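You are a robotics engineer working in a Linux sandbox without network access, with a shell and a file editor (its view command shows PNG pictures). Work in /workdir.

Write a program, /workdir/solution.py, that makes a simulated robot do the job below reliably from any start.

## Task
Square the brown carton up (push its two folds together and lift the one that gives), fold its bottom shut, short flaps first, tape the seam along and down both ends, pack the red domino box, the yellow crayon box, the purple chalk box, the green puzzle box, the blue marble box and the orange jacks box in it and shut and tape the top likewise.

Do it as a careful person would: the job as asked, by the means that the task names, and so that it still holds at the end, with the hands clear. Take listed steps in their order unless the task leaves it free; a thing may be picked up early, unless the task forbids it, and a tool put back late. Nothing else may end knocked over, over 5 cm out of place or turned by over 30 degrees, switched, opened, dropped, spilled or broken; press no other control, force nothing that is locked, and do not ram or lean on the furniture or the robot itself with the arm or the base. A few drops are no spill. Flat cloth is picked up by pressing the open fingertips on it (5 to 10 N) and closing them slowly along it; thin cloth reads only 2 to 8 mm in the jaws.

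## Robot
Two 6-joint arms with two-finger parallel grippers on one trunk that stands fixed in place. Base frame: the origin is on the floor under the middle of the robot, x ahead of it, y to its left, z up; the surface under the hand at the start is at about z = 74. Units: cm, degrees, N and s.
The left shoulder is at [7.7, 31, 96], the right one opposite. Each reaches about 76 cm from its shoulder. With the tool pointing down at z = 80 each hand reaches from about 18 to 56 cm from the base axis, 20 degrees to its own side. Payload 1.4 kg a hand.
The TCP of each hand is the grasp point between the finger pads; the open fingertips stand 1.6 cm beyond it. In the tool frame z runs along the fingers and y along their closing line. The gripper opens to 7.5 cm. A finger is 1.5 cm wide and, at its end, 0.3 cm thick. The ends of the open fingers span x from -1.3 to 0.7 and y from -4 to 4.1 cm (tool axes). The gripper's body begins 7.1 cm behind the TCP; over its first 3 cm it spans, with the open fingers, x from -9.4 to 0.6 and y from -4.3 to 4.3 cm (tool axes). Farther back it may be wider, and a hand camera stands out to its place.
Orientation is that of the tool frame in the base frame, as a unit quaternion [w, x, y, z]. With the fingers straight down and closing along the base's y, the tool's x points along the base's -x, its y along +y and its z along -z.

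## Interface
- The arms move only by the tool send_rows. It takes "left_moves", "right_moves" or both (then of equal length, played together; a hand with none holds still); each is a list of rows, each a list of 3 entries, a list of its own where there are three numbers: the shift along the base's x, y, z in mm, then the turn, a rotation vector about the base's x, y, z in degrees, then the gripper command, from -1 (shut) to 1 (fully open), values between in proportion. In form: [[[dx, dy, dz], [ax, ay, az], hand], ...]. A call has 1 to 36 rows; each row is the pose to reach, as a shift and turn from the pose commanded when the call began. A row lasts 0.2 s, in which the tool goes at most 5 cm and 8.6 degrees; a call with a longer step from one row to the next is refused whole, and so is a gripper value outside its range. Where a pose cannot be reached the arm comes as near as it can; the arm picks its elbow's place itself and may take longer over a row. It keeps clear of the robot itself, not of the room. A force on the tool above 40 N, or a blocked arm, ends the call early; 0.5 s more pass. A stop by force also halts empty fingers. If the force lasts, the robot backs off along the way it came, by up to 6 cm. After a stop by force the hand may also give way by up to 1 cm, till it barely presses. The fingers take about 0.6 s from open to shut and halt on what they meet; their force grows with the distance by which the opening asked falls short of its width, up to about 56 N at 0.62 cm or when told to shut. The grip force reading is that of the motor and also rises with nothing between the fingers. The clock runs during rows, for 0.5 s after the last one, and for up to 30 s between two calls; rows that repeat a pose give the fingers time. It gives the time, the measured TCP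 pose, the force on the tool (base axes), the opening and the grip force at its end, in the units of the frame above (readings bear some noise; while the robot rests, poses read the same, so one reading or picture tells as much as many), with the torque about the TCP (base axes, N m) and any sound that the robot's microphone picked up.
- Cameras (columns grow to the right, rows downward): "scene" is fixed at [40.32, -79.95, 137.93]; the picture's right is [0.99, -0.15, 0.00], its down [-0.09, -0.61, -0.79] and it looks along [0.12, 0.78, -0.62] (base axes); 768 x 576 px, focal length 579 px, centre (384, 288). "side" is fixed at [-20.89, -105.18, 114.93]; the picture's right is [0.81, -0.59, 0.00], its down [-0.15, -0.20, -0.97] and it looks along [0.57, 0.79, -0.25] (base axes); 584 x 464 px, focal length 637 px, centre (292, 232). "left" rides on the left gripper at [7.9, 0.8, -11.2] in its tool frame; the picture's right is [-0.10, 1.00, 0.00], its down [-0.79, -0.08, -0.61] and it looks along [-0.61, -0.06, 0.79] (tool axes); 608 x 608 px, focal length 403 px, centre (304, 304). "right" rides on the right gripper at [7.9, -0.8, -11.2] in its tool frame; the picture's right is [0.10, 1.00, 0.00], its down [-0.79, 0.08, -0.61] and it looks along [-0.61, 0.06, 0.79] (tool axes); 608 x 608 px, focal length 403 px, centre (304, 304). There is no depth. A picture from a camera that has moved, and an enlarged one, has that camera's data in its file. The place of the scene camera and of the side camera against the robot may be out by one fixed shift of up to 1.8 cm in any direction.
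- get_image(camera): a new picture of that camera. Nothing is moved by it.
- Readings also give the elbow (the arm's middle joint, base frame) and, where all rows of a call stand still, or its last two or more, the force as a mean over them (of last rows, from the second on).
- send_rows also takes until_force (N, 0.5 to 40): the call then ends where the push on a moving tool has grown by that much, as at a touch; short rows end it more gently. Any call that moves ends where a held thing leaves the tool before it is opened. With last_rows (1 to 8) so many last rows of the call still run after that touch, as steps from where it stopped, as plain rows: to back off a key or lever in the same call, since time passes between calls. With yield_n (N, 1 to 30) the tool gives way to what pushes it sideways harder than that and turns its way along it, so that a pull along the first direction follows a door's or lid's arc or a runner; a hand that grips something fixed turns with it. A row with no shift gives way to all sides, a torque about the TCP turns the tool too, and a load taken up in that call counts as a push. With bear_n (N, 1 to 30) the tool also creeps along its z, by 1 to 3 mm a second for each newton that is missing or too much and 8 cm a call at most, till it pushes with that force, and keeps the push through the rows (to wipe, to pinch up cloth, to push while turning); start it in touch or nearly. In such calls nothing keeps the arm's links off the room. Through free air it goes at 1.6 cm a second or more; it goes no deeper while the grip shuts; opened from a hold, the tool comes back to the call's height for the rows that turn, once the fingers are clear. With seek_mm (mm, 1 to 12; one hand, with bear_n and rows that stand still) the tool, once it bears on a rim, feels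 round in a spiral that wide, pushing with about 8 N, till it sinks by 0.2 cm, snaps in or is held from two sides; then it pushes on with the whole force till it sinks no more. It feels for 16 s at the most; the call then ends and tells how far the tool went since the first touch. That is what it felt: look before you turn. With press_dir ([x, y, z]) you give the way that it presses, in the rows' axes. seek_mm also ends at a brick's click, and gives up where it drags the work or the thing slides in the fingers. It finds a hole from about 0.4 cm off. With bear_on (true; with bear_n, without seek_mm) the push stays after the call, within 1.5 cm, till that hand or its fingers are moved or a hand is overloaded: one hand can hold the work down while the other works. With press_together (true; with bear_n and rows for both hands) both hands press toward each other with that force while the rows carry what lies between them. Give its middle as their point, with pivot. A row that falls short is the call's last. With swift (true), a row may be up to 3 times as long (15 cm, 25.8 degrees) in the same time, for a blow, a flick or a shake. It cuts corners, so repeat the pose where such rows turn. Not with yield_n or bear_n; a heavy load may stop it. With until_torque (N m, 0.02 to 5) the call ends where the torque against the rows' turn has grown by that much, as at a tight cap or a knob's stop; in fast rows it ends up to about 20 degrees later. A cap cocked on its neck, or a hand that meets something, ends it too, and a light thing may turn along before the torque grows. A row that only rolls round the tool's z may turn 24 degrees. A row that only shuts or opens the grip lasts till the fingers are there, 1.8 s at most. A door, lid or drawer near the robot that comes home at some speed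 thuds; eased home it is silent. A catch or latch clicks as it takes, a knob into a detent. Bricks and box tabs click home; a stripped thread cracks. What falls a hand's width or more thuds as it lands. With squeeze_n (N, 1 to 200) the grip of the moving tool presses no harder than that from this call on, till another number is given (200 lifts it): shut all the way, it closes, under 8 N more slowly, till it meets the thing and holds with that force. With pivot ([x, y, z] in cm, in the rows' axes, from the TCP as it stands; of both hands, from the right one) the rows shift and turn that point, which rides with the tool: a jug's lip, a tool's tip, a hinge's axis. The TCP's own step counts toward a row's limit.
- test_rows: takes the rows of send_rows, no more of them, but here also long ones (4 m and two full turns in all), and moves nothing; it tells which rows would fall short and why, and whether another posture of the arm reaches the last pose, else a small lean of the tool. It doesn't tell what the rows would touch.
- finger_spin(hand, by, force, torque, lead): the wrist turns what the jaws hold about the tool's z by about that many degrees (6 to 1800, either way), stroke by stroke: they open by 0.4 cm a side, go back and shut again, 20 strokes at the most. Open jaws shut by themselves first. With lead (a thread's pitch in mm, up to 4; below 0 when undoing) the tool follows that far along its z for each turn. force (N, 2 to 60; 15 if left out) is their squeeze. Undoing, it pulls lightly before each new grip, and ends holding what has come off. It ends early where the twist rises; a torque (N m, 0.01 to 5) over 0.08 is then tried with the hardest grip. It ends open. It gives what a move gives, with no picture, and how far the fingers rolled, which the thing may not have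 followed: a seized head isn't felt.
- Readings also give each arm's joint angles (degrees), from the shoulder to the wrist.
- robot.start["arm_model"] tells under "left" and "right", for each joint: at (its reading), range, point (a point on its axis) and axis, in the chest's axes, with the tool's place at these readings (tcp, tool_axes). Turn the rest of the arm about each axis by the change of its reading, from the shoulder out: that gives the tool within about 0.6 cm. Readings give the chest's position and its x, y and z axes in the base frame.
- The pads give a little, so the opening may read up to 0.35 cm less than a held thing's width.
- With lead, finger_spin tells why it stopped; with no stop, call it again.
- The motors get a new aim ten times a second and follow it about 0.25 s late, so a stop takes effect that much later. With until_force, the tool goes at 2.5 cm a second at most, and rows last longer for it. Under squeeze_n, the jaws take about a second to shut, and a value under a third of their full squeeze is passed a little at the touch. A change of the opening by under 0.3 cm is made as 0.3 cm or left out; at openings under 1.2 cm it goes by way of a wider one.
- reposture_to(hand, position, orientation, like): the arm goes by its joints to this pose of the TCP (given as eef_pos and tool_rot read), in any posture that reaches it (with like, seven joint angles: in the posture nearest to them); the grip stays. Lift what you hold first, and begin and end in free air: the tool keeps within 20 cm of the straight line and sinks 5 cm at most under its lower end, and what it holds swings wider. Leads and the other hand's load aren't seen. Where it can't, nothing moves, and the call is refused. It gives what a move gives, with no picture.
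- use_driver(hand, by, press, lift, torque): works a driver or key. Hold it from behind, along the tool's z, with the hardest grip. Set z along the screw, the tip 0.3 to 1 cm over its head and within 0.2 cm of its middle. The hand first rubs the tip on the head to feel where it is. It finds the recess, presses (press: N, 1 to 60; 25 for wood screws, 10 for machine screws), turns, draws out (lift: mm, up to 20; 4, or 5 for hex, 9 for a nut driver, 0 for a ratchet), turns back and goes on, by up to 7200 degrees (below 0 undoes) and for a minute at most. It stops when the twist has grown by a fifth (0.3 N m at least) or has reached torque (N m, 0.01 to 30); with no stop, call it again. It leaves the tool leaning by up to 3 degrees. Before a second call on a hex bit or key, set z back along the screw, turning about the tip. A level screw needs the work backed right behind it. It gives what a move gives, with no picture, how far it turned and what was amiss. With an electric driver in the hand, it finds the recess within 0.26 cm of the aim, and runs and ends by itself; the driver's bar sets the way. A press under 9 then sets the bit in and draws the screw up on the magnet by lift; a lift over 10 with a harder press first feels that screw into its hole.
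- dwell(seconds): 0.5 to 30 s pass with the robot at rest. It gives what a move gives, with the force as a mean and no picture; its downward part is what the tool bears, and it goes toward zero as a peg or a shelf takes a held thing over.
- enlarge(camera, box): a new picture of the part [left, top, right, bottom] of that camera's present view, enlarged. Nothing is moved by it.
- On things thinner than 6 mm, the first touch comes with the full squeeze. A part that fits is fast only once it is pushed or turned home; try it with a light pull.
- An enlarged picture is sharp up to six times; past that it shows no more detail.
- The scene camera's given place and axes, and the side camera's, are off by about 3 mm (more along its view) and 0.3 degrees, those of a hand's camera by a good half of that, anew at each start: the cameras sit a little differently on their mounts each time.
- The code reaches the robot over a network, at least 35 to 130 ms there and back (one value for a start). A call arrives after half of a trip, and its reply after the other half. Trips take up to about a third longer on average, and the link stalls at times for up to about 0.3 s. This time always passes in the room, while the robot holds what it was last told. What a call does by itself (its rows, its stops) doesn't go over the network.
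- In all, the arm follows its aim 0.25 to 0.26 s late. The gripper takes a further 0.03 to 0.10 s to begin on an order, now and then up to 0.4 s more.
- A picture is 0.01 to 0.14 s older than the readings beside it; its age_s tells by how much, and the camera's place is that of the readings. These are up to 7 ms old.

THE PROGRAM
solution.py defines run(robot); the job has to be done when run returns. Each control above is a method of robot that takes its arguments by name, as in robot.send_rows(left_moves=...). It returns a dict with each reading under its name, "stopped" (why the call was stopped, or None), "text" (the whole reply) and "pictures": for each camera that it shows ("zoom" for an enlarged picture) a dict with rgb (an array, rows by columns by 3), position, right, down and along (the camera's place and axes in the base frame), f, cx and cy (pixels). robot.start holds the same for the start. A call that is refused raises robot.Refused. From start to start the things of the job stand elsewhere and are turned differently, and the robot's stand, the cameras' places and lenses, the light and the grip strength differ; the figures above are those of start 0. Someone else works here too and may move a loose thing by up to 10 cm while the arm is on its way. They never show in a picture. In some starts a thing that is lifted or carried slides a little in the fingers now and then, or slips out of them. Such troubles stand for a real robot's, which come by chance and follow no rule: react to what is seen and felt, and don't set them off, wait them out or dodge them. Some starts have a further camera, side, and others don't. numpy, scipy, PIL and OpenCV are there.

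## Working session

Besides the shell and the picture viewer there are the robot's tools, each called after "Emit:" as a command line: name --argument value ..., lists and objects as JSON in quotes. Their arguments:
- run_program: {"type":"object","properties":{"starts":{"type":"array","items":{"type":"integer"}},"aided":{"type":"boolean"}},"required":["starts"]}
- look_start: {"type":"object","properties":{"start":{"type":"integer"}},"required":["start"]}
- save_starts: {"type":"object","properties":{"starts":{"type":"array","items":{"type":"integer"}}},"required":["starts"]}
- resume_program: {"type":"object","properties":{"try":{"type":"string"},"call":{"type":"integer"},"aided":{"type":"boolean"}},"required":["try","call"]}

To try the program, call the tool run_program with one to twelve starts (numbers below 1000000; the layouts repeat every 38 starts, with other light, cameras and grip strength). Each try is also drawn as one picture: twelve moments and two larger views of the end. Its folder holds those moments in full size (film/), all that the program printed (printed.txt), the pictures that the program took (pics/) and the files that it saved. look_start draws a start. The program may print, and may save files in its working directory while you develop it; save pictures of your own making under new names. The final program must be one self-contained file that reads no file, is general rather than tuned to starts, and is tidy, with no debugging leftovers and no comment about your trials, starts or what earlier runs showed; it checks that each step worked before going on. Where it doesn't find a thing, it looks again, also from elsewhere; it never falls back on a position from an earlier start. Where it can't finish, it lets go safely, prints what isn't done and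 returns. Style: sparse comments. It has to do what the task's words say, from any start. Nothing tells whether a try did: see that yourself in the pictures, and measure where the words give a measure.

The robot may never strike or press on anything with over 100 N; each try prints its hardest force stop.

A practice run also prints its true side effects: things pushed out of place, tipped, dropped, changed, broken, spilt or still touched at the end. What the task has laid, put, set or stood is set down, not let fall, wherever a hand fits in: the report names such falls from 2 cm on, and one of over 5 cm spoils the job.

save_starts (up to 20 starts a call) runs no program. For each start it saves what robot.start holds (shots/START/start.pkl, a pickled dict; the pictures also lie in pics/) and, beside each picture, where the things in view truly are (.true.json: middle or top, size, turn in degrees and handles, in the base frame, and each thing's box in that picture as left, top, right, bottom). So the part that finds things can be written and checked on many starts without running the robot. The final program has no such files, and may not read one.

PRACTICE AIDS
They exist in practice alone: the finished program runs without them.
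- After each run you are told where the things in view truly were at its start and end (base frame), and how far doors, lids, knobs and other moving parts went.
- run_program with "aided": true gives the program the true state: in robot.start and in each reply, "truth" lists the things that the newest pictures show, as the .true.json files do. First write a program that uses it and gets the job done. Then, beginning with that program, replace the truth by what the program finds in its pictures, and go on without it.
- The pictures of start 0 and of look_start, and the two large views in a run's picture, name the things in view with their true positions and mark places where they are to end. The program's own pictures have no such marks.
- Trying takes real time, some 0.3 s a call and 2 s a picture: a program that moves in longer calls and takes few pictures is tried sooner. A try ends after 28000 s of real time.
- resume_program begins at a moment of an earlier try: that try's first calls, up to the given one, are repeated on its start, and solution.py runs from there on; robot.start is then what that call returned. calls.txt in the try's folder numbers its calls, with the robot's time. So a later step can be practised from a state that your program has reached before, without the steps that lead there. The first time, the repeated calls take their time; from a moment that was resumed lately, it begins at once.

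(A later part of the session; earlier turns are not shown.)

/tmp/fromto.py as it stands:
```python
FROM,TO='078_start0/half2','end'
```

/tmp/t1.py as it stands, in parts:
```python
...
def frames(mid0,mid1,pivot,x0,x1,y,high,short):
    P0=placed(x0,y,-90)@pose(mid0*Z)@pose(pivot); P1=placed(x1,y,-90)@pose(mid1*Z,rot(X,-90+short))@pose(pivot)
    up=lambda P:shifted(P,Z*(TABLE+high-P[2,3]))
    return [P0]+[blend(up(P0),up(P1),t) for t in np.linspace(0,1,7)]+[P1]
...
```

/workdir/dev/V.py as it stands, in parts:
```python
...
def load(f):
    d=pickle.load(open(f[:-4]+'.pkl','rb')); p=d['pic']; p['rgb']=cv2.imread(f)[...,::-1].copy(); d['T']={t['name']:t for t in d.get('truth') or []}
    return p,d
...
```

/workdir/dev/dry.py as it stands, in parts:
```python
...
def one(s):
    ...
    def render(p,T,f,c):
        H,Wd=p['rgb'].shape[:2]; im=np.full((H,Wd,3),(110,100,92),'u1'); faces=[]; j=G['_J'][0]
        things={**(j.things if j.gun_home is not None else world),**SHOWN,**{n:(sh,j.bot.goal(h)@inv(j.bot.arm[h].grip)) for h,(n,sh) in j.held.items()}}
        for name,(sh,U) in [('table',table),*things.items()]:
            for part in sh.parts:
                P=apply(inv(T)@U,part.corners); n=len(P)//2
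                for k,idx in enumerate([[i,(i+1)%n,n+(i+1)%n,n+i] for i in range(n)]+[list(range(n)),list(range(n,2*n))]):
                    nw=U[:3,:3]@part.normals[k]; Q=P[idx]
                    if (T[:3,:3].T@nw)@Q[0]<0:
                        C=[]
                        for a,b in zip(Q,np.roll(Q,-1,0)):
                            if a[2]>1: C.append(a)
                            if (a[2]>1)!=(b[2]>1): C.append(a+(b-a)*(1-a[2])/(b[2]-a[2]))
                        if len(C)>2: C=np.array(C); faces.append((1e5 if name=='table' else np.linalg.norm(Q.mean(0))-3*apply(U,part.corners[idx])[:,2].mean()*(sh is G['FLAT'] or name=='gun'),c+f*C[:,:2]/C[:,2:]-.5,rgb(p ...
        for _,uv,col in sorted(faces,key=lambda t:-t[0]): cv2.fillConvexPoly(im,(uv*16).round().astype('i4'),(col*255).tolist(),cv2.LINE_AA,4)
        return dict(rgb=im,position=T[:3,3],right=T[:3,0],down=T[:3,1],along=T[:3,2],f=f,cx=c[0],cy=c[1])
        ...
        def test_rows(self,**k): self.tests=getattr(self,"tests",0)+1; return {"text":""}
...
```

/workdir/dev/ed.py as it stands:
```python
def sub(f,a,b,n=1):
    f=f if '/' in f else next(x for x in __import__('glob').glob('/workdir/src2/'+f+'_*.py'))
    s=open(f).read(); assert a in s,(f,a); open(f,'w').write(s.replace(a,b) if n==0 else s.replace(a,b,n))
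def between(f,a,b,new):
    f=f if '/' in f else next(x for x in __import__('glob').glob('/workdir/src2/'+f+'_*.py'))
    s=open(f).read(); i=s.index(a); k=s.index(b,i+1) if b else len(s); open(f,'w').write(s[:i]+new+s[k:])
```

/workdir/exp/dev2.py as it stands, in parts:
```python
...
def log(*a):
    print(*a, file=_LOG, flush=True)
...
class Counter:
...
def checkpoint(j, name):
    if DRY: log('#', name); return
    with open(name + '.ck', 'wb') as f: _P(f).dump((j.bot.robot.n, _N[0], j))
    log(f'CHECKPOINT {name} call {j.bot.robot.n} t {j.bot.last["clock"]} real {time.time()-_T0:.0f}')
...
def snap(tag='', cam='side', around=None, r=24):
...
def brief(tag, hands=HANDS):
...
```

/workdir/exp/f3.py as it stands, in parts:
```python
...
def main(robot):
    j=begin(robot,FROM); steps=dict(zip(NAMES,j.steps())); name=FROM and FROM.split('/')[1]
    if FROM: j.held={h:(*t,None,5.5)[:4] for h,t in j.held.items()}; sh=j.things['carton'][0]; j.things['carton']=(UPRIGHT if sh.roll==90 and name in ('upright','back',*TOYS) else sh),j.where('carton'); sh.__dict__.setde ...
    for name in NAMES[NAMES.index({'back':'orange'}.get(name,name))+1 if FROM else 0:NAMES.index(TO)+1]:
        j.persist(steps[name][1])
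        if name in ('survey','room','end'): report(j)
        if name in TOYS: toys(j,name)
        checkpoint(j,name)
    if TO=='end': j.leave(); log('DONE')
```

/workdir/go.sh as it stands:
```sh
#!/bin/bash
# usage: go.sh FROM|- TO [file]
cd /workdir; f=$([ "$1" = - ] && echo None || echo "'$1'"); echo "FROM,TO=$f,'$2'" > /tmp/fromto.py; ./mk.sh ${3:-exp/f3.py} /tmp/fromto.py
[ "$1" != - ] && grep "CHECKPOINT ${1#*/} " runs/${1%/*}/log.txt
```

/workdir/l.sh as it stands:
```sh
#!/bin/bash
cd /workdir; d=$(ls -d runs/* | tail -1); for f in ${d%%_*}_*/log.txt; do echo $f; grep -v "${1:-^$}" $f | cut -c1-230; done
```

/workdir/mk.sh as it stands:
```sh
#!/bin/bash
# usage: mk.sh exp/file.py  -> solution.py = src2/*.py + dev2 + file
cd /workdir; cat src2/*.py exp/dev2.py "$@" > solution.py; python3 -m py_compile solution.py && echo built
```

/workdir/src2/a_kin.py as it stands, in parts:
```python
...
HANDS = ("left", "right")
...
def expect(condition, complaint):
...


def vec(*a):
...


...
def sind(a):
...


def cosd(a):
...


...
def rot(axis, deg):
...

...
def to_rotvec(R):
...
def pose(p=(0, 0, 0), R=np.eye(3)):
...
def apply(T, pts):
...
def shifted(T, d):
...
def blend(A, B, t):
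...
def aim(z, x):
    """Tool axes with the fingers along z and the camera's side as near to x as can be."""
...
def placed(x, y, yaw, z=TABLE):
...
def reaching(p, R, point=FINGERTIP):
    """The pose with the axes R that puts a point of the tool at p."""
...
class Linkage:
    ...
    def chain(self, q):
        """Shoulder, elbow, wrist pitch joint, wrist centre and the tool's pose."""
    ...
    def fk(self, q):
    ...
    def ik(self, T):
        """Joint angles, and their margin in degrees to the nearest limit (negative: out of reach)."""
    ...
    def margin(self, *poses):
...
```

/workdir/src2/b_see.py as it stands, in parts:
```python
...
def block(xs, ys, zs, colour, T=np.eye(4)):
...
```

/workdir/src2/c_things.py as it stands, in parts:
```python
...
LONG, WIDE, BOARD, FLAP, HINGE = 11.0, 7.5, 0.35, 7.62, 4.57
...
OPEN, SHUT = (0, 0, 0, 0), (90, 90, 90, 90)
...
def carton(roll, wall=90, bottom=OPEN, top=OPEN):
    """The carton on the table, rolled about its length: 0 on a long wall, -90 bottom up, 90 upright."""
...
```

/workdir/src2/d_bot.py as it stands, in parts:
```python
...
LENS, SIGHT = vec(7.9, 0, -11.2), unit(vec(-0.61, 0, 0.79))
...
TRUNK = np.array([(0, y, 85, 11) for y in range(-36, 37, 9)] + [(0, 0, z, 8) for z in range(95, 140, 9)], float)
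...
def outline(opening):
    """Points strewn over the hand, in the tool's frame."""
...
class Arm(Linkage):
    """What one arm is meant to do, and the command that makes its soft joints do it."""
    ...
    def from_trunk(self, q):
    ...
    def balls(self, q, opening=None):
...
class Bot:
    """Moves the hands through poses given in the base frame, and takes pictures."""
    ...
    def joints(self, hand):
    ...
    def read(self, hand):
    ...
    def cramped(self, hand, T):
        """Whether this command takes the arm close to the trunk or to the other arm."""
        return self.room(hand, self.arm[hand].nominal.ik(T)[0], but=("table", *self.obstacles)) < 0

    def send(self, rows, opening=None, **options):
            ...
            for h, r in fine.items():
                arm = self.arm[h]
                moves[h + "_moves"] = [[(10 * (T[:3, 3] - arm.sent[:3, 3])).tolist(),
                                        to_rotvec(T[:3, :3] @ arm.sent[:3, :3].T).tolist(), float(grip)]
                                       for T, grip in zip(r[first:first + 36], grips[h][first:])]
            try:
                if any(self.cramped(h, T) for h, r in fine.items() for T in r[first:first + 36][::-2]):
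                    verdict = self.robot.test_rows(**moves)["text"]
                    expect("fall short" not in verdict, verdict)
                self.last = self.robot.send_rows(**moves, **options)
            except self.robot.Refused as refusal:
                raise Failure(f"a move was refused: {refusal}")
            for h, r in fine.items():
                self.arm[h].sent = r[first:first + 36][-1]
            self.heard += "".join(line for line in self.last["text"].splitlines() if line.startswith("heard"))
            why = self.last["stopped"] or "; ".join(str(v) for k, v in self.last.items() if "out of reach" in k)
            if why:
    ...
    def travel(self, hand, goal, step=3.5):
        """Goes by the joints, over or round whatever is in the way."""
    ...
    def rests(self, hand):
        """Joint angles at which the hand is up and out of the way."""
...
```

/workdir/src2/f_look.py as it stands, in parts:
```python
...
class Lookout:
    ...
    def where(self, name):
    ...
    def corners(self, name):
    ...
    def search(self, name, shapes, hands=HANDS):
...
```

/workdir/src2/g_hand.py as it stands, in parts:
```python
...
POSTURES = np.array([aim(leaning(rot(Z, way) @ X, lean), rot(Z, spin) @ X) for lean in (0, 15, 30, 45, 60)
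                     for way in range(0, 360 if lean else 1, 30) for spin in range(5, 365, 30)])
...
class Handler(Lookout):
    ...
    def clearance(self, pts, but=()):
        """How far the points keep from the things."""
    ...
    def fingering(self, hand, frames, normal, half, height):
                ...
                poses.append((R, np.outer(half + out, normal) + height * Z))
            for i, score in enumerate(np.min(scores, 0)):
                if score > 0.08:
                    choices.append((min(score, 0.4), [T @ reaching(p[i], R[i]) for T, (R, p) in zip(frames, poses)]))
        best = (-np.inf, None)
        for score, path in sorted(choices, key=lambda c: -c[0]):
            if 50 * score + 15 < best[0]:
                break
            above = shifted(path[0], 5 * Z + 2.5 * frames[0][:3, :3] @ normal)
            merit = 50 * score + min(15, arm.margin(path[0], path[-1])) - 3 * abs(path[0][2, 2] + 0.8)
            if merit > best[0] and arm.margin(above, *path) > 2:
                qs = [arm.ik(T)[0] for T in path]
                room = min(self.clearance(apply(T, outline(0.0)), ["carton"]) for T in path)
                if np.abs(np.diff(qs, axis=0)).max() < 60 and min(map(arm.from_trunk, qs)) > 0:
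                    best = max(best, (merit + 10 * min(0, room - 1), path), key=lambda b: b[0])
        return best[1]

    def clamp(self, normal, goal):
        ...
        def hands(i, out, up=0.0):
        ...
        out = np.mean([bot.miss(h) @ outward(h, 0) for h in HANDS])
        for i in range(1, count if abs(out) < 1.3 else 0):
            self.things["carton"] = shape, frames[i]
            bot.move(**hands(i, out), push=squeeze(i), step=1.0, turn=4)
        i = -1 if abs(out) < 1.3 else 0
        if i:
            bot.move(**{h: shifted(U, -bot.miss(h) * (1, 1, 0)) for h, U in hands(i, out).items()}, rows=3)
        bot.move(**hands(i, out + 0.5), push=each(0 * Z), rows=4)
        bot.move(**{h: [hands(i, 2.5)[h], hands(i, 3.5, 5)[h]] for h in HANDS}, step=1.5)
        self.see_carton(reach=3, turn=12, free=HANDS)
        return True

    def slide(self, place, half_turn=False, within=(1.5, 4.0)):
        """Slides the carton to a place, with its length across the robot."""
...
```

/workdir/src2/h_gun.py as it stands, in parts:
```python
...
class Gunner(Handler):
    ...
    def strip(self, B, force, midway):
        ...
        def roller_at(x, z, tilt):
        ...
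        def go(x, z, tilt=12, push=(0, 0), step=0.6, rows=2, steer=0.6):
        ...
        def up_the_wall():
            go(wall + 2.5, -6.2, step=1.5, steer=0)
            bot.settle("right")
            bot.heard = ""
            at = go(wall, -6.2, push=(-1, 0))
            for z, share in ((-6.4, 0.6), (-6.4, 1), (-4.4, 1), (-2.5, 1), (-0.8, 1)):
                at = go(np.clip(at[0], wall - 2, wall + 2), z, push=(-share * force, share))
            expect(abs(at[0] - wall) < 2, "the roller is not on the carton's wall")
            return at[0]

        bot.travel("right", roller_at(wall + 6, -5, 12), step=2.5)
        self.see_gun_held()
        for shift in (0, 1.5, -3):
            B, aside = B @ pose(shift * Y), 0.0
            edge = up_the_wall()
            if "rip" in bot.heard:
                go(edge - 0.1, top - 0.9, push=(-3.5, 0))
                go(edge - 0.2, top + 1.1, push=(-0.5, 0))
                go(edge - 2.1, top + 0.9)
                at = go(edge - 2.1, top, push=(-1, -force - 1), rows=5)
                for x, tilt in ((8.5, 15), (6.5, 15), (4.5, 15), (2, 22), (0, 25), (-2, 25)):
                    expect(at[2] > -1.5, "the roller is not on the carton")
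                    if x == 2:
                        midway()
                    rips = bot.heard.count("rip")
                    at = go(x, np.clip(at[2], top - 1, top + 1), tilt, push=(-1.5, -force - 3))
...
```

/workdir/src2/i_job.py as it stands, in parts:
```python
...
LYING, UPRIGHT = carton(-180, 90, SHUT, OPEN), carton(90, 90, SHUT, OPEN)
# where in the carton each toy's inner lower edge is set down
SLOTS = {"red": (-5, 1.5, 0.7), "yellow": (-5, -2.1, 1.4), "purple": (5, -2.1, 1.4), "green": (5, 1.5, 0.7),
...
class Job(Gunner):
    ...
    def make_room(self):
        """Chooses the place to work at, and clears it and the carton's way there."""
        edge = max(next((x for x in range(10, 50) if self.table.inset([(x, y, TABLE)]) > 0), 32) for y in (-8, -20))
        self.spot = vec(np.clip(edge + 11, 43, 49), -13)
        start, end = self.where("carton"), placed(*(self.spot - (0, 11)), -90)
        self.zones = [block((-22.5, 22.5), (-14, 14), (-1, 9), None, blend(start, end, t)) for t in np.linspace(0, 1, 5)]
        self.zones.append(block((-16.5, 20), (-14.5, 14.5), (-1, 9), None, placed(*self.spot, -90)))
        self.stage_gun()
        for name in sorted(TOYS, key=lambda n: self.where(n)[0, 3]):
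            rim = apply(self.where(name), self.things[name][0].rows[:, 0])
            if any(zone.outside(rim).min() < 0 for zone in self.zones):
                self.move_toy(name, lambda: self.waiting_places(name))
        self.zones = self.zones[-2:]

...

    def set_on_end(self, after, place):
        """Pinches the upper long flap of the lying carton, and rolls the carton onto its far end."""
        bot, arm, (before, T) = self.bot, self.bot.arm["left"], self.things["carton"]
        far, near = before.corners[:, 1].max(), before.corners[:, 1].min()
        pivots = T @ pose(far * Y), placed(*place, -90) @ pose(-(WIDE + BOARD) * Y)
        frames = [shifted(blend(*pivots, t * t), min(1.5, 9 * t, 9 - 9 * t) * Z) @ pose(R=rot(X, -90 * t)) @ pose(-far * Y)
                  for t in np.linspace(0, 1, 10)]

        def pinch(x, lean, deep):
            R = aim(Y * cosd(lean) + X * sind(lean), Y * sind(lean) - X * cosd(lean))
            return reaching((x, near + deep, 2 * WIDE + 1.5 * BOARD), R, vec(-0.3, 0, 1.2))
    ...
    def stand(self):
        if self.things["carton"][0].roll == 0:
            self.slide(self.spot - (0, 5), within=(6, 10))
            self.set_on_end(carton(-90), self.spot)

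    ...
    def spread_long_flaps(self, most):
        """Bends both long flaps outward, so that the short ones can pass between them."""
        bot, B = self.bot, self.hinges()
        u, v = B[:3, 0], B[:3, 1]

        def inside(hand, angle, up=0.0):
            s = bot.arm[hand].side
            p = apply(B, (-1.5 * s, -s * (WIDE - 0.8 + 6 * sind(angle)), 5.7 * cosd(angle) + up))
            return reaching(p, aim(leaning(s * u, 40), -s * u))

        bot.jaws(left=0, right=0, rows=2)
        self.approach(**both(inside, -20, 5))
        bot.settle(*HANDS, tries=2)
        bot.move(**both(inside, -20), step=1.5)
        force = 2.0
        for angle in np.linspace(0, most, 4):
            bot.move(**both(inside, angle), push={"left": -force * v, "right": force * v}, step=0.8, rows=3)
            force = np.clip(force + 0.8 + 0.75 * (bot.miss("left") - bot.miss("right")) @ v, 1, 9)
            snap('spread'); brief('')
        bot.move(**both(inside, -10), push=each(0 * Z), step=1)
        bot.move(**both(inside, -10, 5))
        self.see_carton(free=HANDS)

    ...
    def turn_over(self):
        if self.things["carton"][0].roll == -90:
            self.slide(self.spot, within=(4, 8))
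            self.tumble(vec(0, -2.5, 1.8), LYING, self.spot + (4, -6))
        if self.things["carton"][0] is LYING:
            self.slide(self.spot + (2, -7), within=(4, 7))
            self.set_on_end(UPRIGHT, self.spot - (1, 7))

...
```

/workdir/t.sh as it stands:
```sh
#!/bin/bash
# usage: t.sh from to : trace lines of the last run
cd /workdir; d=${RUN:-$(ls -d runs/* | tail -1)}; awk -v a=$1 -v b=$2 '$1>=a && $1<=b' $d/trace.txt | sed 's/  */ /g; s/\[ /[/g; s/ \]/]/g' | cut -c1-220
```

```bash
cd /workdir && ./t.sh 1261 1290 | cut -c1-150; ./t.sh 1410 1424 | sed 's/l \[[^]]*\] e\[[^]]*\] r[0-9]* w[0-9.]* p\[[^]]*\]//' | cut -c1-150; cat > /tmp/q.py <<'EOF'
import pickle,numpy as np
exec(open('/workdir/src2/a_kin.py').read()); 
for f in 'b_see c_things d_bot'.split(): exec(open(f'/workdir/src2/{f}.py').read())
np.set_printoptions(precision=1,suppress=True,linewidth=200)
f=open('/workdir/runs/081_start0/joints.pk','rb'); K={}
try:
    while True: n,name,k,d=pickle.load(f); K[n]=d
except EOFError: pass
a=Arm('left'); q=K[1261]['left'][1]; print(q,a.from_trunk(q)); b=a.balls(q); print([np.round(p,1) for p in a.chain(q)[:4]]); print(b[b[:,0]-b[:,3]<22]); print(apply(a.fk(q),LENS))
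EOF
python3 /tmp/q.py
```

```text
1261 slide:1509>clamp:1486 l [32.9 -3.3 77.4] e[0. 0. 0.] r0 w0.0 r [53.5 -23. 80.] e[0. 0. 0.] r0 w0.0
1262 let_go:1277>jaws:783 l [33. -3.3 77.5] e[0.1 -0. 0.2] r0 w0.0
1263 recover:2189>let_go:1279 l [33. -3.3 77.5] e[0. 0. 0.] r0 w0.0
1264 let_go:1277>jaws:783 l [33. -3.3 77.6] e[-0. 0. 0.] r0 w0.0
1265 recover:2189>let_go:1279 l [33. -3.4 77.6] e[-0. -0. -0.] r0 w0.0
1266 let_go:1277>jaws:783 r [53.3 -23.1 80.2] e[-0.2 -0. 0.2] r0 w0.0
1267 recover:2189>let_go:1279 r [53.2 -22.9 80.2] e[-0.2 0.2 -0.1] r1 w0.0
1268 let_go:1281>back_off:776 l [33. -3.4 77.6] e[0. 0. 0.] r0 w0.0
1269 let_go:1281>back_off:776 l [33. -3.4 77.6] e[0. 0. 0.] r0 w0.0
1270 let_go:1281>back_off:776 l [34.6 -3.2 83.] e[-0.4 0.2 0.4] r1 w0.0
1271 stand_back:863>travel:836 l [30. 16.7 101.2] e[-0.8 0.8 0.8] r1 w0.0
1272 stand_back:863>travel:836 r [32. -22.4 101.] e[-0.1 -0.2 0.3] r1 w0.0
1274 glance:1034>travel:836 l [31.9 0.4 99.4] e[-0.6 1. 1.4] r1 w0.0
1277 glance:1034>travel:836 r [34.1 -26.9 98.1] e[-0.4 0. 0.2] r2 w0.0
1280 clamp:1473>jaws:783 l [31.9 0.3 99.5] e[-0.5 0.9 1.5] r2 w0.0 r [34. -26.9 98.1] e[-0.4 -0. 0.1] r2 w0.0
1281 approach:1389>travel:836 l [53.4 -5. 85.2] e[0.2 0.5 2.1] r3 w0.0
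1282 approach:1389>travel:836 r [35.6 -18.8 82.4] e[-0.5 -0.1 -0.6] r1 w0.0
1288 slide:1509>clamp:1475 l [52.6 -5.5 79.5] e[0.2 0.6 1.4] r2 w0.0 r [37.2 -18.3 77.7] e[0.3 -0.1 -0.4] r1 w0.0
1289 clamp:1476>settle:758 l [51.7 -5.8 77.] e[-0.8 0.3 -1.1] r1 w0.0 r [36.7 -18.1 77.6] e[-0.2 0. -0.4] r1 w0.0
1290 clamp:1476>settle:758 l [51.7 -5.8 77.] e[-0.8 0.3 -1.1] r1 w0.0 r [36.7 -18.1 77.6] e[-0.2 0. -0.4] r1 w0.0
1410 up_the_wall:1632>go:1626  r [41.3 -27.5 76.7] e[-0.7 0.3 -0.3] r2 w2.18
1411 up_the_wall:1633>settle:758  r [42.2 -28. 77.] e[0.2 -0.3 -0.] r1 w2.18
1412 up_the_wall:1633>settle:758  r [42. -27.6 76.9] e[-0. 0.1 -0.1] r0 w2.18
1413 up_the_wall:1635>go:1626  r [42.1 -24.8 77.] e[-0.1 0.5 0.] r1 w2.18 p[0. 1. 0.]
1414 up_the_wall:1637>go:1626  r [42.7 -24.6 77.1] e[0.4 0.1 0.2] r1 w2.18 p[0. 3. 1.]
1415 up_the_wall:1637>go:1626  r [42.9 -24.6 77.5] e[0.9 0. 0.7] r2 w2.18 p[0. 5. 1.] heard: rip
1416 up_the_wall:1637>go:1626  r [43.6 -24.5 80.4] e[1.9 -0.1 1.6] r4 w2.18 p[0. 5. 1.] heard: rip, snap, rip
1417 up_the_wall:1637>go:1626  r [42.8 -24.4 82.4] e[2. -0.1 1.7] r4 w2.18 p[0. 5. 1.] heard: rip
1418 up_the_wall:1637>go:1626  r [42.2 -20.3 85.7] e[1.8 4. 3.3] r8 w2.18 p[0. 5. 1.] heard: rip
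1419 let_go:1277>jaws:783  r [41.5 -19.5 85.4] e[1. 4.8 3.] r9 w2.18 p[0. 5. 1.]
1420 recover:2189>let_go:1279 l [41.7 -4.3 83.7] e[0.1 -0. 0.4] r1 w3.61 r [41.5 -19.5 85.4] e[1. 4.8 3.] r9 w2.18 p[0. 5. 1.]
1421 let_go:1269>jaws:783 r [41.5 -19.4 85.5] e[1. 4.8 3.1] r9 w2.18 p[0. 5. 1.]
1422 recover:2189>let_go:1279 r [41.4 -17.9 86.7] e[-0.1 1.5 1.2] r4 w2.18
1423 let_go:1281>back_off:776 l [40.9 -2.5 87.7] e[-1.1 0.3 -1.2] r3 w3.61
1424 let_go:1281>back_off:776 r [39.3 -18.1 91.3] e[0.2 0.2 0.9] r2 w2.18 heard: snap
[ 46.8  41.7 150.  -75.7  91.8  84.5] 5.353483735418742
[array([ 7.4, 28.5, 96. ]), array([ 19.4,  15.7, 115.7]), array([20. , 15.1, 90.5]), array([24.6, 10.2, 87.2])]
[[ 24.6  10.2  87.2   3.8]
 [ 24.6  10.2  87.2   4.6]
 [ 22.3  12.7  88.9   4.6]
 [ 20.   15.1  90.5   4.6]
 [ 20.   15.1  90.5   3.8]
 [ 19.9  15.2  95.5   3.8]
 [ 19.8  15.3 100.6   3.8]
 [ 19.6  15.5 105.6   3.8]
 [ 19.5  15.6 110.7   3.8]
 [ 19.4  15.7 115.7   3.8]
 [ 19.4  15.7 115.7   4.3]
 [ 17.   18.3 111.8   4.3]
 [ 14.6  20.9 107.8   4.3]
 [ 12.2  23.4 103.9   4.3]
 [  9.8  26.   99.9   4.3]
 [  7.4  28.5  96.    4.3]
 [ 19.   -1.4  83.6   1.6]
 [ 21.    1.4  84.4   1.6]
 [ 22.9   4.3  85.1   1.6]]
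[19.  -1.4 83.6]
```

```bash
cd /workdir && cat > /tmp/e.py <<'EOF'
exec(open('/workdir/dev/ed.py').read())
between('h','''            at = go(wall, -6.2, push=(-1, 0))''','''        bot.travel("right", roller_at(wall + 6''','''            edge, ahead = go(wall, -6.2, push=(-1, 0))[0], 0.0
            for z, share in ((-6.4, 0.6), (-6.4, 1), (-4.6, 1), (-3, 1), (-1.6, 1), (-0.5, 0.9), (top - 0.9, 0.7)):
                at = go(np.clip(edge, wall - 2, wall + 2), z - ahead, push=(-share * force, share * (z < 0)))
                if at[2] > 0:
                    break
                edge, ahead = at[0], np.clip(ahead + 0.7 * (at[2] - z) * (z > -6), -1, 2)
            expect(abs(edge - wall) < 2, "the roller is not on the carton's wall")
            return edge

''')
sub('h','''                go(edge - 0.1, top - 0.9, push=(-3.5, 0))
''','')
EOF
python3 /tmp/e.py; cat > exp/x1.py <<'EOF'
def main(robot):
    bot=Bot(robot); rng=np.random.default_rng(1); out=[]
    bot.travel('right',bot.arm['right'].fk(bot.rests('right')[-1]))
    arm=bot.arm['left']; S=arm.sent; n=0
    while n<260:
        R=POSTURES[rng.integers(len(POSTURES))]; p=vec(46,rng.uniform(-22,36),rng.uniform(76,100))
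        Ts=[pose(p-X*d,R) for d in range(0,35)]
        ok=[arm.nominal.ik(T)[1]>1 for T in Ts]
        if True not in ok: continue
        i=ok.index(True); k=(ok+[False]).index(False,i); Ts=Ts[i:k]
        ft=[arm.from_trunk(arm.ik(T)[0]) for T in Ts]
        if ft[0]<8 or min(ft)>7: continue
        rows=[[(10*(T[:3,3]-S[:3,3])).tolist(),to_rotvec(T[:3,:3]@S[:3,:3].T).tolist(),-1] for T in Ts]
        try: t=robot.test_rows(left_moves=rows)['text']
        except robot.Refused as e: t='REFUSED '+str(e)
        out.append((Ts,t)); n+=1
    pickle.dump(out,open('probe.pk','wb'))
EOF
./go.sh - end exp/x1.py
```

```text
built
```

Emit:
run_program --starts '[0]' --aided true

```text
start 0: the program ran to its end; ended at 24 s after 261 calls; force stops 0; side effects: none; picture: runs/082_start0/film.png
truly, at the start (base frame, cm): brown carton middle [49.4, -17.4, 74.2], turned -98.0 degrees; red domino box middle [37.5, 9.6, 75.7], turned -49.0 degrees; brown carton inside top [45.4, -16.8, 81.8], turned -98.0 degrees; yellow crayon box middle [51.6, 4.5, 75.1], turned -126.0 degrees; purple chalk box middle [56.7, 30.0, 75.3], turned 27.0 degrees; green puzzle box middle [37.5, 21.0, 75.8], turned -34.0 degrees; blue marble box middle [53.7, 18.2, 75.8], turned -5.0 degrees; orange jacks box middle [64.0, 5.9, 75.5], turned -16.0 degrees; brown carton left bottom flap middle [41.9, -12.7, 74.8], turned to 0.0 degrees (shut 90.0, open 0.0); brown carton front bottom flap middle [41.1, -16.2, 74.2], turned to 0.0 degrees (shut 90.0, open 0.0); brown carton left wall middle [49.9, -13.9, 74.8], turned to 2.0 degrees (shut 90.0, open 0.0); brown carton back bottom flap middle [38.9, -31.0, 75.1], turned to 0.0 degrees (shut 90.0, open 0.0); brown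 carton right bottom flap middle [38.8, -34.5, 74.4], turned to -0.0 degrees (shut 90.0, open 0.0); brown carton back wall middle [47.2, -32.2, 75.1], turned to 178.0 degrees (shut 90.0, open 0.0); brown carton left top flap middle [57.8, -15.0, 74.8], turned to 0.0 degrees (shut 90.0, open 0.0); pink gift tray middle [50.0, 62.8, 76.5], turned -90.0 degrees
truly, at the end (base frame, cm): red domino box middle [37.5, 9.6, 75.7], turned -49.0 degrees; brown carton inside top [45.4, -16.8, 81.8], turned -98.0 degrees; yellow crayon box middle [51.6, 4.5, 75.1], turned -126.0 degrees; purple chalk box middle [56.7, 30.0, 75.3], turned 27.0 degrees; green puzzle box middle [37.5, 21.0, 75.8], turned -34.0 degrees; blue marble box middle [53.7, 18.2, 75.8], turned -5.0 degrees; orange jacks box middle [64.0, 5.9, 75.5], turned -16.0 degrees; pink gift tray middle [50.0, 62.8, 76.5], turned -90.0 degrees
truly, parts that move: brown carton left bottom flap turns from 90 (shut) to 0 (open) degrees: 0 at the start, 0 to 0 on the way, 0 at the end; brown carton front bottom flap turns from 90 (shut) to 0 (open) degrees: 0 at the start, 0 to 0 on the way, 0 at the end; brown carton left wall turns from 90 (shut) to 0 (open) degrees: 2 at the start, 2 to 2 on the way, 2 at the end; brown carton back bottom flap turns from 90 (shut) to 0 (open) degrees: 0 at the start, 0 to 0 on the way, 0 at the end; brown carton right bottom flap turns from 90 (shut) to 0 (open) degrees: -0 at the start, -0 to -0 on the way, -0 at the end; brown carton back wall turns from 90 (shut) to 0 (open) degrees: 178 at the start, 178 to 178 on the way, 178 at the end; brown carton left top flap turns from 90 (shut) to 0 (open) degrees: 0 at the start, 0 to 0 on the way, 0 at the end
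```

```bash
cd /workdir && ./l.sh; cat > /tmp/q.py <<'EOF'
import pickle,numpy as np,glob,collections
exec(open('/workdir/src2/a_kin.py').read()); 
for f in 'b_see c_things d_bot'.split(): exec(open(f'/workdir/src2/{f}.py').read())
np.set_printoptions(precision=1,suppress=True,linewidth=200)
out=pickle.load(open(sorted(glob.glob('/workdir/runs/*/probe.pk'))[-1],'rb')); a=Arm('left')
print(collections.Counter(re.sub(r'[\d.,]+ ?','',t)[:110] for _,t in out).most_common(8))
names=['fing']*28+['palm']*18+['neck']*2+['wrist']*3+['fore']*6+['upper']*6+['cam']*3
res=collections.defaultdict(list)
for Ts,t in out:
    m=re.search(r'\(row (\d+): the arm would meet the robot',t)
    q=a.ik(Ts[int(m[1])-1] if m else Ts[-1])[0]; b=a.balls(q,0.0); far=np.linalg.norm(b[:,:3]-a.base,axis=1)>20
    d=np.where(far,(np.linalg.norm(b[:,None,:3]-TRUNK[:,:3],axis=2)-b[:,3:]-TRUNK[:,3]).min(1),99); i=d.argmin()
    if m and int(m[1])>1: res[names[i]].append(np.append(b[i,:3],d[i]))
    elif 'fall short' not in t: res['free '+names[i]].append(np.append(b[i,:3],d[i]))
for k,v in sorted(res.items()):
    v=np.array(v); print(k,len(v),np.percentile(v[:,3],(0,10,50,90,100)))
    if 'free' not in k: print(' '.join(str(r) for r in v[np.argsort(v[:,2])][::max(1,len(v)//14)]))
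EOF
python3 /tmp/q.py
```

```text
runs/082_start0/log.txt
[("left hand would fall short: row (row : the arm would meet the robot's body; short by cm and degrees; no clear ", 182), ('every row is in reach', 74), ('left hand would fall short: row (row : joint at its end (is at the shoulder); short by cm and degrees; another', 2), ('left hand would fall short: row (row : joint at its end (is at the shoulder); short by cm and degrees; no clea', 2)]
cam 50 [-6.2 -0.9  5.2  6.5  8.9]
[16.6 -8.8 78.6  5.2] [18.2 17.5 81.9  5.9] [17.4  5.9 83.2  5.2] [18.  13.5 84.2  6. ] [18.6  8.6 84.3  6. ] [16.7 -8.  84.9  4.2] [ 18.1 -20.   85.7   5.7] [17.9 11.2 86.4  5.5] [15.8  1.7 86.8  3.4] [12.6 12.9 87.8  0.8] [ 9.   3.1 88.7 -2.4] [11.9  3.6 90.5  1. ] [12.2  3.1 92.8  2.2] [12.2 -2.3 94.   2.7] [12.5 -0.1 96.4  2.9] [13.   8.3 98.4  6.1] [ 11.3  11.5 103.5   6.5]
fing 48 [ 0.4  3.3  7.7  9.8 12.4]
[17.7 29.  75.4  9.2] [17.3 -8.4 76.9  8.1] [18.7 -6.9 78.   9.1] [ 17.5 -18.1  78.7   7.6] [16.7 23.7 79.7  6.9] [19.2 36.6 80.7  8.7] [20.3 33.4 81.2  9.8] [18.9 24.1 81.9  8.4] [23.2 28.3 82.2 12.4] [20.  35.2 82.5  9.2] [ 16.6 -11.   83.3   5.8] [20.9 19.  83.6  9.9] [17.1  1.3 84.7  6.2] [11.3  0.4 86.1  0.4] [13.5  0.7 86.9  2.7] [11.5  3.6 88.3  1.5]
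fore 16 [-8.6 -8.3  1.9  5.2 13. ]
[ 11.9   1.4 110.    0.5] [ 13.9   4.5 110.5   3. ] [  2.2   1.7 111.1  -8.4] [ -8.3  27.3 111.5  13. ] [ 12.8   7.2 111.6   3. ] [ 12.6   3.1 111.7   1.2] [ 14.2   2.9 111.7   2.7] [  6.3  -0.2 112.5  -5.4] [ 13.2   3.6 112.7   1.9] [ 10.4   3.2 112.8  -0.9] [ 14.9   7.8 113.2   5. ] [ 12.6   5.1 113.3   1.8] [ 15.1   8.  113.8   5.3] [  2.5   1.1 114.6  -8.6] [ 14.7   2.  114.7   3.1] [  1.2  -1.9 119.1  -8.1]
free cam 22 [-7.8 -5.6 -0.4  5.9  6.9]
free fing 17 [-0.3  0.5  1.6  3.5  6.5]
free fore 5 [-3.2 -3.1 -1.8  8.4 13. ]
free palm 15 [-7.2 -3.4  1.9  6.7  7.6]
free upper 1 [2.7 2.7 2.7 2.7 2.7]
free wrist 14 [-8.1 -6.3 -1.7  5.9  6.4]
neck 3 [ 8.5  8.6  9.2 10.4 10.6]
[23.1 33.  85.8  8.5] [23.  17.4 91.7  9.2] [24.1 38.3 92.9 10.6]
palm 41 [-0.6  3.5  6.2  9.2 12.8]
[16.7 26.8 78.8  6.8] [17.1 15.  81.3  6.7] [17.  42.8 83.9  7.3] [19.  40.6 84.2  8.6] [18.6 17.1 84.4  7.6] [14.7  7.1 85.2  3.8] [20.2 20.7 85.3  9.4] [16.8  2.9 85.9  6.1] [15.2 -6.3 86.4  4.5] [18.4  6.1 86.5  7.7] [13.2  9.9 87.9  2.5] [17.5  1.2 88.1  6.8] [15.1  2.1 89.2  4.8] [12.1  9.7 89.7  2. ] [ 14.9 -11.7  90.    4.9] [14.9 -0.3 90.3  4.8] [ 13.6 -12.   91.5   4.4] [14.8 10.5 92.6  5.7] [14.3 10.1 93.2  5.5] [14.1 -7.2 94.6  6.2] [18.6 13.9 99.3 12.8]
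upper 7 [ 1.6  2.6  6.4 13.3 17.1]
[ 13.7   6.4 109.3   3.2] [-11.5  19.8 110.2  10.7] [ 11.7   7.4 111.6   1.6] [ -5.7  17.7 114.4   6.4] [ -4.4  17.9 115.4   6.3] [  5.   30.1 116.9  17.1] [ -5.   22.1 117.3  10.8]
wrist 15 [-9.9 -5.   3.2  9.3 14.8]
[19.3 16.2 83.8  3.8] [23.7 39.5 89.1  8.8] [16.   5.8 89.3  1.3] [18.2 -7.4 89.4  3.2] [18.7 14.  90.9  4.4] [12.3 -3.5 91.3 -1.4] [14.3 -0.5 91.8  0.2] [13.6  4.3 92.4  0.5] [20.7 15.4 93.5  6.9] [13.   0.9 96.   0.4] [  1.5   5.  103.9  -7.4] [  1.    1.3 106.2  -9.9] [ 12.    9.9 110.2   3.2] [ 12.6  18.3 114.    9.7] [ 12.1  24.5 114.9  14.8]
```

```bash
cd /workdir && cat > /tmp/q.py <<'EOF'
import pickle,numpy as np,glob,collections
exec(open('/workdir/src2/a_kin.py').read()); 
for f in 'b_see c_things d_bot'.split(): exec(open(f'/workdir/src2/{f}.py').read())
np.set_printoptions(precision=1,suppress=True,linewidth=200)
out=pickle.load(open(sorted(glob.glob('/workdir/runs/*/probe.pk'))[-1],'rb')); a=Arm('left')
names=np.array(['fing']*28+['palm']*18+['neck']*2+['wrist']*3+['fore']*6+['upper']*6+['cam']*3)
D=[]
for Ts,t in out:
    m=re.search(r'\(row (\d+): the arm would meet the robot',t)
    if m and int(m[1])>1: D.append((1,a.balls(a.ik(Ts[int(m[1])-1])[0],0.0),a.ik(Ts[int(m[1])-1])[0]))
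    elif 'fall short' not in t: D.append((0,a.balls(a.ik(Ts[-1])[0],0.0),a.ik(Ts[-1])[0]))
def dist(b,x1,z1):
    e=np.column_stack([b[:,0]-x1,b[:,2]-z1]); d=np.linalg.norm(e.clip(0),axis=1)+e.max(1).clip(None,0)-b[:,3]
    return np.where(np.linalg.norm(b[:,:3]-a.base,axis=1)>12,d,99)
best=[]
for x1 in np.arange(12,21,.5):
    for z1 in np.arange(82,93,.5):
        d=np.array([dist(b,x1,z1).min() for _,b,_ in D]); y=np.array([k for k,_,_ in D])
        best.append((np.where(y,np.minimum(np.abs(d+.5),3),np.minimum((-d).clip(0),3)).sum(),x1,z1))
best.sort(); print(best[:4]); _,x1,z1=best[0]
res=collections.defaultdict(list)
for k,b,q in D:
    d=dist(b,x1,z1); i=d.argmin()
    if k and d[i]>2.0: print('unexplained',names[i],b[i,:3],round(d[i],1),'q',q.round(0),'cam',b[-3,:3],'tip',b[0,:3])
    else: res[('hit ' if k else 'free ')+names[i]].append(d[i])
for k,v in sorted(res.items()): print(k,len(v),np.percentile(v,(0,10,50,90,100)))
EOF
python3 /tmp/q.py | cut -c1-170 | awk '!/unexpl/ || NR%2==0'
```

```text
[(np.float64(213.72567950307237), np.float64(17.5), np.float64(87.0)), (np.float64(213.9543712026064), np.float64(17.5), np.float64(87.5)), (np.float64(218.45060644132204
unexplained fing [19.  22.  90.4] 3.7 q [ 78. -38. 158.  48. 134. -13.] cam [11.7 30.9 98.3] tip [21.1 23.7 89.6]
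unexplained fing [13.3 17.8 94.4] 7.4 q [ 29. -42. 139.  76.  77.  94.] cam [  9.6  13.  108.9] tip [12.7 15.9 94.9]
unexplained fing [18.5 31.6 95.7] 8.8 q [-30. -57. 140.  71.  75.  12.] cam [  6.1  25.6 103.3] tip [17.3 30.1 95. ]
unexplained fing [17.6 23.6 89.6] 2.6 q [ 61. -30. 145.  65. 105. -54.] cam [ 18.5  30.1 103.9] tip [18.6 25.3 90. ]
unexplained fing [19.5 22.  90.9] 4.4 q [-35. -36. 158.  63.  45.  49.] cam [ 13.6  22.6 105.5] tip [19.4 20.5 92.2]
unexplained palm [20.  37.9 87.8] 2.6 q [-11.  -0. 149.  32.  90.  -6.] cam [13.1 32.8 91.9] tip [20.3 33.4 79.1]
unexplained cam [-0.6 -7.1 98.4] 9.8 q [ 99.  22.  85.  87. 149. 117.] cam [-0.6 -7.1 98.4] tip [14.  -5.9 98.1]
unexplained fing [13.7  0.6 95.1] 8.1 q [ 98. -26. 145.  28. 143. 105.] cam [-0.6  1.9 98.1] tip [13.7  0.4 95.3]
free cam 3 [-0.6  0.8  6.1  7.1  7.4]
free fing 63 [-0.1  1.6  5.5 10.4 11. ]
free palm 8 [-0.5 -0.1  2.1  7.3  9.6]
hit cam 33 [-2.5 -2.3 -1.2 -0.3  1.5]
hit fing 73 [-4.1 -1.6  0.2  1.5  1.9]
hit palm 56 [-3.6 -1.8 -0.4  0.6  1.9]
hit wrist 3 [-3.  -3.  -2.8 -2.4 -2.3]
```

```bash
cd /workdir && cat > /tmp/e.py <<'EOF'
exec(open('/workdir/dev/ed.py').read())
between('d','TRUNK = ','\n\n\n@lru','TRUNK_FRONT, TRUNK_TOP = 17.5, 87.0')
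between('d','''    def from_trunk''','''    def balls''','''    def from_trunk(self, q):
        balls = self.balls(q)
        balls = balls[np.linalg.norm(balls[:, :3] - self.base, axis=1) > 12]
        off = balls[:, [0, 2]] - (TRUNK_FRONT, TRUNK_TOP)
        return (np.linalg.norm(off.clip(0), axis=1) + off.max(1).clip(None, 0) - balls[:, 3] / 2).min()

''')
EOF
python3 /tmp/e.py; grep -n "from_trunk\|TRUNK" src2/*.py | cut -c1-170; cat > /tmp/q.py <<'EOF'
import pickle,numpy as np,glob,collections,os
exec(open('/workdir/src2/a_kin.py').read()); 
for f in 'b_see c_things d_bot'.split(): exec(open(f'/workdir/src2/{f}.py').read())
A={h:Arm(h) for h in HANDS}
for r in sorted(glob.glob('/workdir/runs/0[5-8]*/joints.pk')):
    f=open(r,'rb'); K={}
    try:
        while True: n,name,k,d=pickle.load(f); K[n]=d
    except EOFError: pass
    tr={int(l.split()[0]):l.split()[1] for l in open(os.path.dirname(r)+'/trace.txt')}
    L=sorted((round(float(A[h].from_trunk(d[h][1])),1),n,h[0],tr.get(n,'')) for n,d in K.items() for h in HANDS)
    seen={}
    for v,n,h,w in L:
        if v<2: seen.setdefault(h+' '+w.split(':')[0]+'>'+w.split('>')[-1].split(':')[0],(v,n))
    if seen: print(r.split('/')[3],seen,[l[:60] for l in open(os.path.dirname(r)+'/log.txt') if 'body' in l and 'STOP' in l][:1])
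EOF
python3 /tmp/q.py | cut -c1-400
```

```text
src2/d_bot.py:12:TRUNK_FRONT, TRUNK_TOP = 17.5, 87.0
src2/d_bot.py:72:    def from_trunk(self, q):
src2/d_bot.py:75:        off = balls[:, [0, 2]] - (TRUNK_FRONT, TRUNK_TOP)
src2/d_bot.py:246:        gaps = [distance(balls, other.balls(other.ik(other.goal)[0])) - 1.5, self.arm[hand].from_trunk(q)]
src2/g_hand.py:306:                if np.abs(np.diff(qs, axis=0)).max() < 60 and min(map(arm.from_trunk, qs)) > 0:
src2/i_job.py:182:            margins = [arm.margin(T @ G) + 8, arm.margin(frames[-1] @ shifted(G, -4.5 * Y)), 5 * arm.from_trunk(q) + 6]
src2/i_job.py:187:        log('  pinch', G[:3, 3], merit(G), arm.from_trunk(arm.ik(T @ clear)[0]))
062_start0 {'l approach>travel': (0.3, 192), 'l set_on_end>settle': (0.3, 194)} []
072_start0 {'l approach>travel': (0.4, 539)} ['  !! STOP set_on_end:1807>approach:1345 row 26 (row 26: the ']
073_start0 {'l approach>travel': (-0.1, 564), 'l >': (-0.1, 566), 'l set_on_end>settle': (-0.1, 568), 'l set_on_end>jaws': (1.5, 571), 'l turn_over>set_on_end': (1.7, 569)} []
078_start0 {'l slide>clamp': (0.7, 1261), 'l let_go>jaws': (0.7, 1262), 'l recover>let_go': (1.2, 1263), 'l stand_back>travel': (1.6, 1267)} ['  !! STOP slide:1489>clamp:1465 row 3 (row 3: the arm would ']
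079_start0 {'l slide>clamp': (0.7, 1261), 'l let_go>jaws': (0.7, 1262), 'l let_go>back_off': (0.8, 1266), 'l recover>let_go': (1.0, 1263)} ['  !! STOP slide:1506>clamp:1483 row 3 (row 3: the arm would ']
081_start0 {'l slide>clamp': (0.7, 1261), 'l let_go>jaws': (0.7, 1266), 'l recover>let_go': (0.7, 1267), 'l let_go>back_off': (0.7, 1268), 'l stand_back>travel': (1.8, 1301)} ['  !! STOP slide:1509>clamp:1486 row 3 (row 3: the arm would ']Traceback (most recent call last):
  File "/tmp/q.py", line 10, in <module>
    tr={int(l.split()[0]):l.split()[1] for l in open(os.path.dirname(r)+'/trace.txt')}
        ~~~^^^^^^^^^^^^^^
ValueError: invalid literal for int() with base 10: '<function'
```

```bash
cd /workdir && cat > /tmp/e.py <<'EOF'
exec(open('/workdir/dev/ed.py').read())
sub('d','17.5, 87.0','18.0, 87.0')
sub('d','but=("table", *self.obstacles)) < 0','but=("table", *self.obstacles)) < 1.5')
sub('i','5 * arm.from_trunk(q) + 6]','4 * arm.from_trunk(q)]')
sub('g','''            above = shifted(path[0], 5 * Z + 2.5 * frames[0][:3, :3] @ normal)
''','''            above = shifted(path[0], 5 * Z + 2.5 * frames[0][:3, :3] @ normal)
            after = shifted(path[-1], 2.5 * frames[-1][:3, :3] @ normal)
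''')
sub('g','''                qs = [arm.ik(T)[0] for T in path]''','''                qs = [arm.ik(T)[0] for T in (above, *path, after)]''')
sub('g','min(map(arm.from_trunk, qs)) > 0:','min(map(arm.from_trunk, qs)) > 1:')
sub('g','hands(i, 3.5, 5)[h]','hands(i, 2.5, 5)[h]')
sub('/workdir/dev/dry.py','for h,(n,sh) in j.held.items()','for h,(n,sh,*_) in j.held.items()')
EOF
python3 /tmp/e.py; ./go.sh - end; python3 dev/dry.py 0,4 -f -e; grep -h pinch /tmp/dry/{0,4}/log.txt
```

```text
built
0: 31s calls 748 rows 4892 pics 130 tests 21 {}
  !! ROOM approach:1391 left -1.3
  !! ROOM set_on_end:1886 left -1.3
4: 31s calls 751 rows 5054 pics 133 tests 25 {}
  !! ROOM approach:1391 left -1.3
  !! ROOM set_on_end:1886 left -1.3
  !! ROOM take:1213 right -0.3
  !! ROOM take:1215 right -0.6
  !! ROOM take:1223 right -0.5
  pinch [-0.19 -9.33 15.53] -5.134807621190605 -1.9750000000140062
  pinch [-3.19 -9.93 15.53] 1.5651923788654418 0.22500000000000586
  pinch [-0.19 -9.33 15.53] -5.134807621190548 -1.975000000013992
  pinch [-3.19 -9.93 15.53] 1.5651923788654418 0.22500000000000586
```

```bash
cd /workdir && cat > /tmp/q.py <<'EOF'
import numpy as np
for f in 'a_kin b_see c_things d_bot'.split(): exec(open(f'/workdir/src2/{f}.py').read())
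arm=Arm('left')
for before,places in ((carton(0),[(43,-13),(49,-13)]),(carton(-180,90,SHUT,OPEN),[(42,-20),(48,-20)])):
  for place in places:
   for y in (-22,-17,-12):
    out=[]
    for x in (44,46,48,50,52):
        T=placed(x,y,-90); far, near = before.corners[:, 1].max(), before.corners[:, 1].min()
        pivots = T @ pose(far * Y), placed(*place, -90) @ pose(-(WIDE + BOARD) * Y)
        frames = [shifted(blend(*pivots, t * t), min(1.5, 9 * t, 9 - 9 * t) * Z) @ pose(R=rot(X, -90 * t)) @ pose(-far * Y) for t in np.linspace(0, 1, 10)]
        def pinch(x, lean, deep):
            R = aim(Y * cosd(lean) + X * sind(lean), Y * sind(lean) - X * cosd(lean))
            return reaching((x, near + deep, 2 * WIDE + 1.5 * BOARD), R, vec(-0.3, 0, 1.2))
        def before_edge(G): return shifted(G, (near - 2.6 - G[1, 3]) * Y - X)
        def parts(G):
            room, q = before.clearance(apply(G, outline(3.0))).min(), arm.ik(T @ before_edge(G))[0]
            return [arm.margin(T @ G) + 8, arm.margin(frames[-1] @ shifted(G, -4.5 * Y)), 4 * arm.from_trunk(q),30*room-9]
        def merit(G): return min(*parts(G),6)+ G[1, 3] - near - abs(G[0, 3]) / 2
        p=max(product((1, 0, -2, -4), (45, 52, 60, 68), (2.6, 3.2, 4)),key=lambda p:merit(pinch(*p)))
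        out.append(f'{x}:{p}{np.round(parts(pinch(*p))).astype(int).tolist()}'.replace(' ',''))
    print(before.roll,place,y,*out)
EOF
python3 /tmp/q.py
```

```text
0 (43, -13) -22 44:(1,60,3.2)[21,-2,-8,-4] 46:(0,60,2.6)[21,-1,-2,14] 48:(-2,60,2.6)[19,3,1,14] 50:(-2,60,2.6)[21,3,3,14] 52:(-4,60,2.6)[20,8,8,13]
0 (43, -13) -17 44:(1,60,3.2)[13,-2,-8,-4] 46:(0,60,2.6)[12,-1,-2,14] 48:(-2,60,2.6)[11,3,1,14] 50:(-2,60,2.6)[13,3,3,14] 52:(-4,60,2.6)[12,8,6,13]
0 (43, -13) -12 44:(1,60,3.2)[5,-2,-8,-4] 46:(0,60,2.6)[4,-1,-2,14] 48:(-2,60,2.6)[3,3,1,14] 50:(-2,60,2.6)[6,3,2,14] 52:(-4,60,2.6)[5,8,5,13]
0 (49, -13) -22 44:(-4,68,3.2)[12,-7,-7,-4] 46:(-4,68,3.2)[14,-7,1,-4] 48:(-4,68,3.2)[16,-7,2,-4] 50:(-4,68,3.2)[18,-7,7,-4] 52:(-4,68,3.2)[20,-7,13,-4]
0 (49, -13) -17 44:(-4,68,3.2)[4,-7,-7,-4] 46:(-4,68,3.2)[6,-7,1,-4] 48:(-4,68,3.2)[8,-7,2,-4] 50:(-4,68,3.2)[11,-7,5,-4] 52:(-4,68,3.2)[13,-7,11,-4]
0 (49, -13) -12 44:(-4,68,3.2)[-4,-7,-7,-4] 46:(-4,68,3.2)[-2,-7,1,-4] 48:(-4,68,3.2)[1,-7,1,-4] 50:(-4,68,3.2)[4,-7,4,-4] 52:(-4,68,3.2)[7,-7,9,-4]
-180 (42, -20) -22 44:(1,60,3.2)[21,-4,-8,-4] 46:(0,60,2.6)[21,-2,-2,14] 48:(-2,60,2.6)[19,5,1,14] 50:(-2,60,2.6)[21,5,3,14] 52:(-2,60,2.6)[23,5,8,14]
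-180 (42, -20) -17 44:(1,60,3.2)[13,-4,-8,-4] 46:(0,60,2.6)[12,-2,-2,14] 48:(-2,60,2.6)[11,5,1,14] 50:(-2,60,2.6)[13,5,3,14] 52:(-2,60,2.6)[15,5,7,14]
-180 (42, -20) -12 44:(1,60,3.2)[5,-4,-8,-4] 46:(0,60,2.6)[4,-2,-2,14] 48:(-2,60,2.6)[3,5,1,14] 50:(-2,60,2.6)[6,5,2,14] 52:(-2,60,2.6)[8,5,5,14]
-180 (48, -20) -22 44:(-4,68,3.2)[12,-4,-7,-4] 46:(-4,68,3.2)[14,-4,1,-4] 48:(-4,68,3.2)[16,-4,2,-4] 50:(-4,68,3.2)[18,-4,7,-4] 52:(-4,68,3.2)[20,-4,13,-4]
-180 (48, -20) -17 44:(-4,68,3.2)[4,-4,-7,-4] 46:(-4,68,3.2)[6,-4,1,-4] 48:(-4,68,3.2)[8,-4,2,-4] 50:(-4,68,3.2)[11,-4,5,-4] 52:(-4,68,3.2)[13,-4,11,-4]
-180 (48, -20) -12 44:(-4,68,3.2)[-4,-4,-7,-4] 46:(-4,68,3.2)[-2,-4,1,-4] 48:(-4,68,3.2)[1,-4,1,-4] 50:(-4,68,3.2)[4,-4,4,-4] 52:(-4,68,3.2)[7,-4,9,-4]
```

```bash
cd /workdir && cat > /tmp/e.py <<'EOF'
exec(open('/workdir/dev/ed.py').read())
sub('i','''    def set_on_end(self, after, place):
        """Pinches the upper long flap of the lying carton, and rolls the carton onto its far end."""
''','''    def set_on_end(self, after):
        """Pinches the upper long flap of the lying carton, and rolls the carton onto its far end."""
        self.slide(BERTH, within=(2, 8))
        place = self.spot + (0, 0.8 * (self.spot[0] - 43))
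''')
sub('i','''            self.slide(self.spot - (0, 5), within=(6, 10))
            self.set_on_end(carton(-90), self.spot)''','''            self.set_on_end(carton(-90))''')
sub('i','''LYING, self.spot + (4, -6))''','''LYING, BERTH)''')
sub('i','''            self.slide(self.spot + (2, -7), within=(4, 7))
            self.set_on_end(UPRIGHT, self.spot - (1, 7))''','''            self.set_on_end(UPRIGHT)''')
sub('i','''# where in the carton each''','''# where the lying carton leaves the left hand room between its flap and the trunk
BERTH = vec(51, -19)
# where in the carton each''')
sub('i','block((-16.5, 20), (-14.5, 14.5), (-1, 9), None, placed(*self.spot, -90))','block((-17, 20), (-14.5, 65 - self.spot[0]), (-1, 9), None, placed(*self.spot, -90))')
sub('i',"        log('  pinch', G[:3, 3], merit(G), arm.from_trunk(arm.ik(T @ clear)[0]))\n",'')
sub('i',"            snap('spread'); brief('')\n",'')
sub('/workdir/exp/f3.py',"        checkpoint(j,name)","        if name=='room': log('  spot',j.spot)\n        checkpoint(j,name)")
EOF
python3 /tmp/e.py; ./go.sh - end; time python3 dev/dry.py all -f -e 2>&1 | cut -c1-210 > /tmp/dry.out; grep -h spot /tmp/dry/*/log.txt | sort | uniq -c
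```

```text
built
     31   spot [ 43. -13.]
      2   spot [ 44. -13.]
      1   spot [ 45. -13.]
real	9m15.016s
user	17m58.818s
sys	0m5.861s
```

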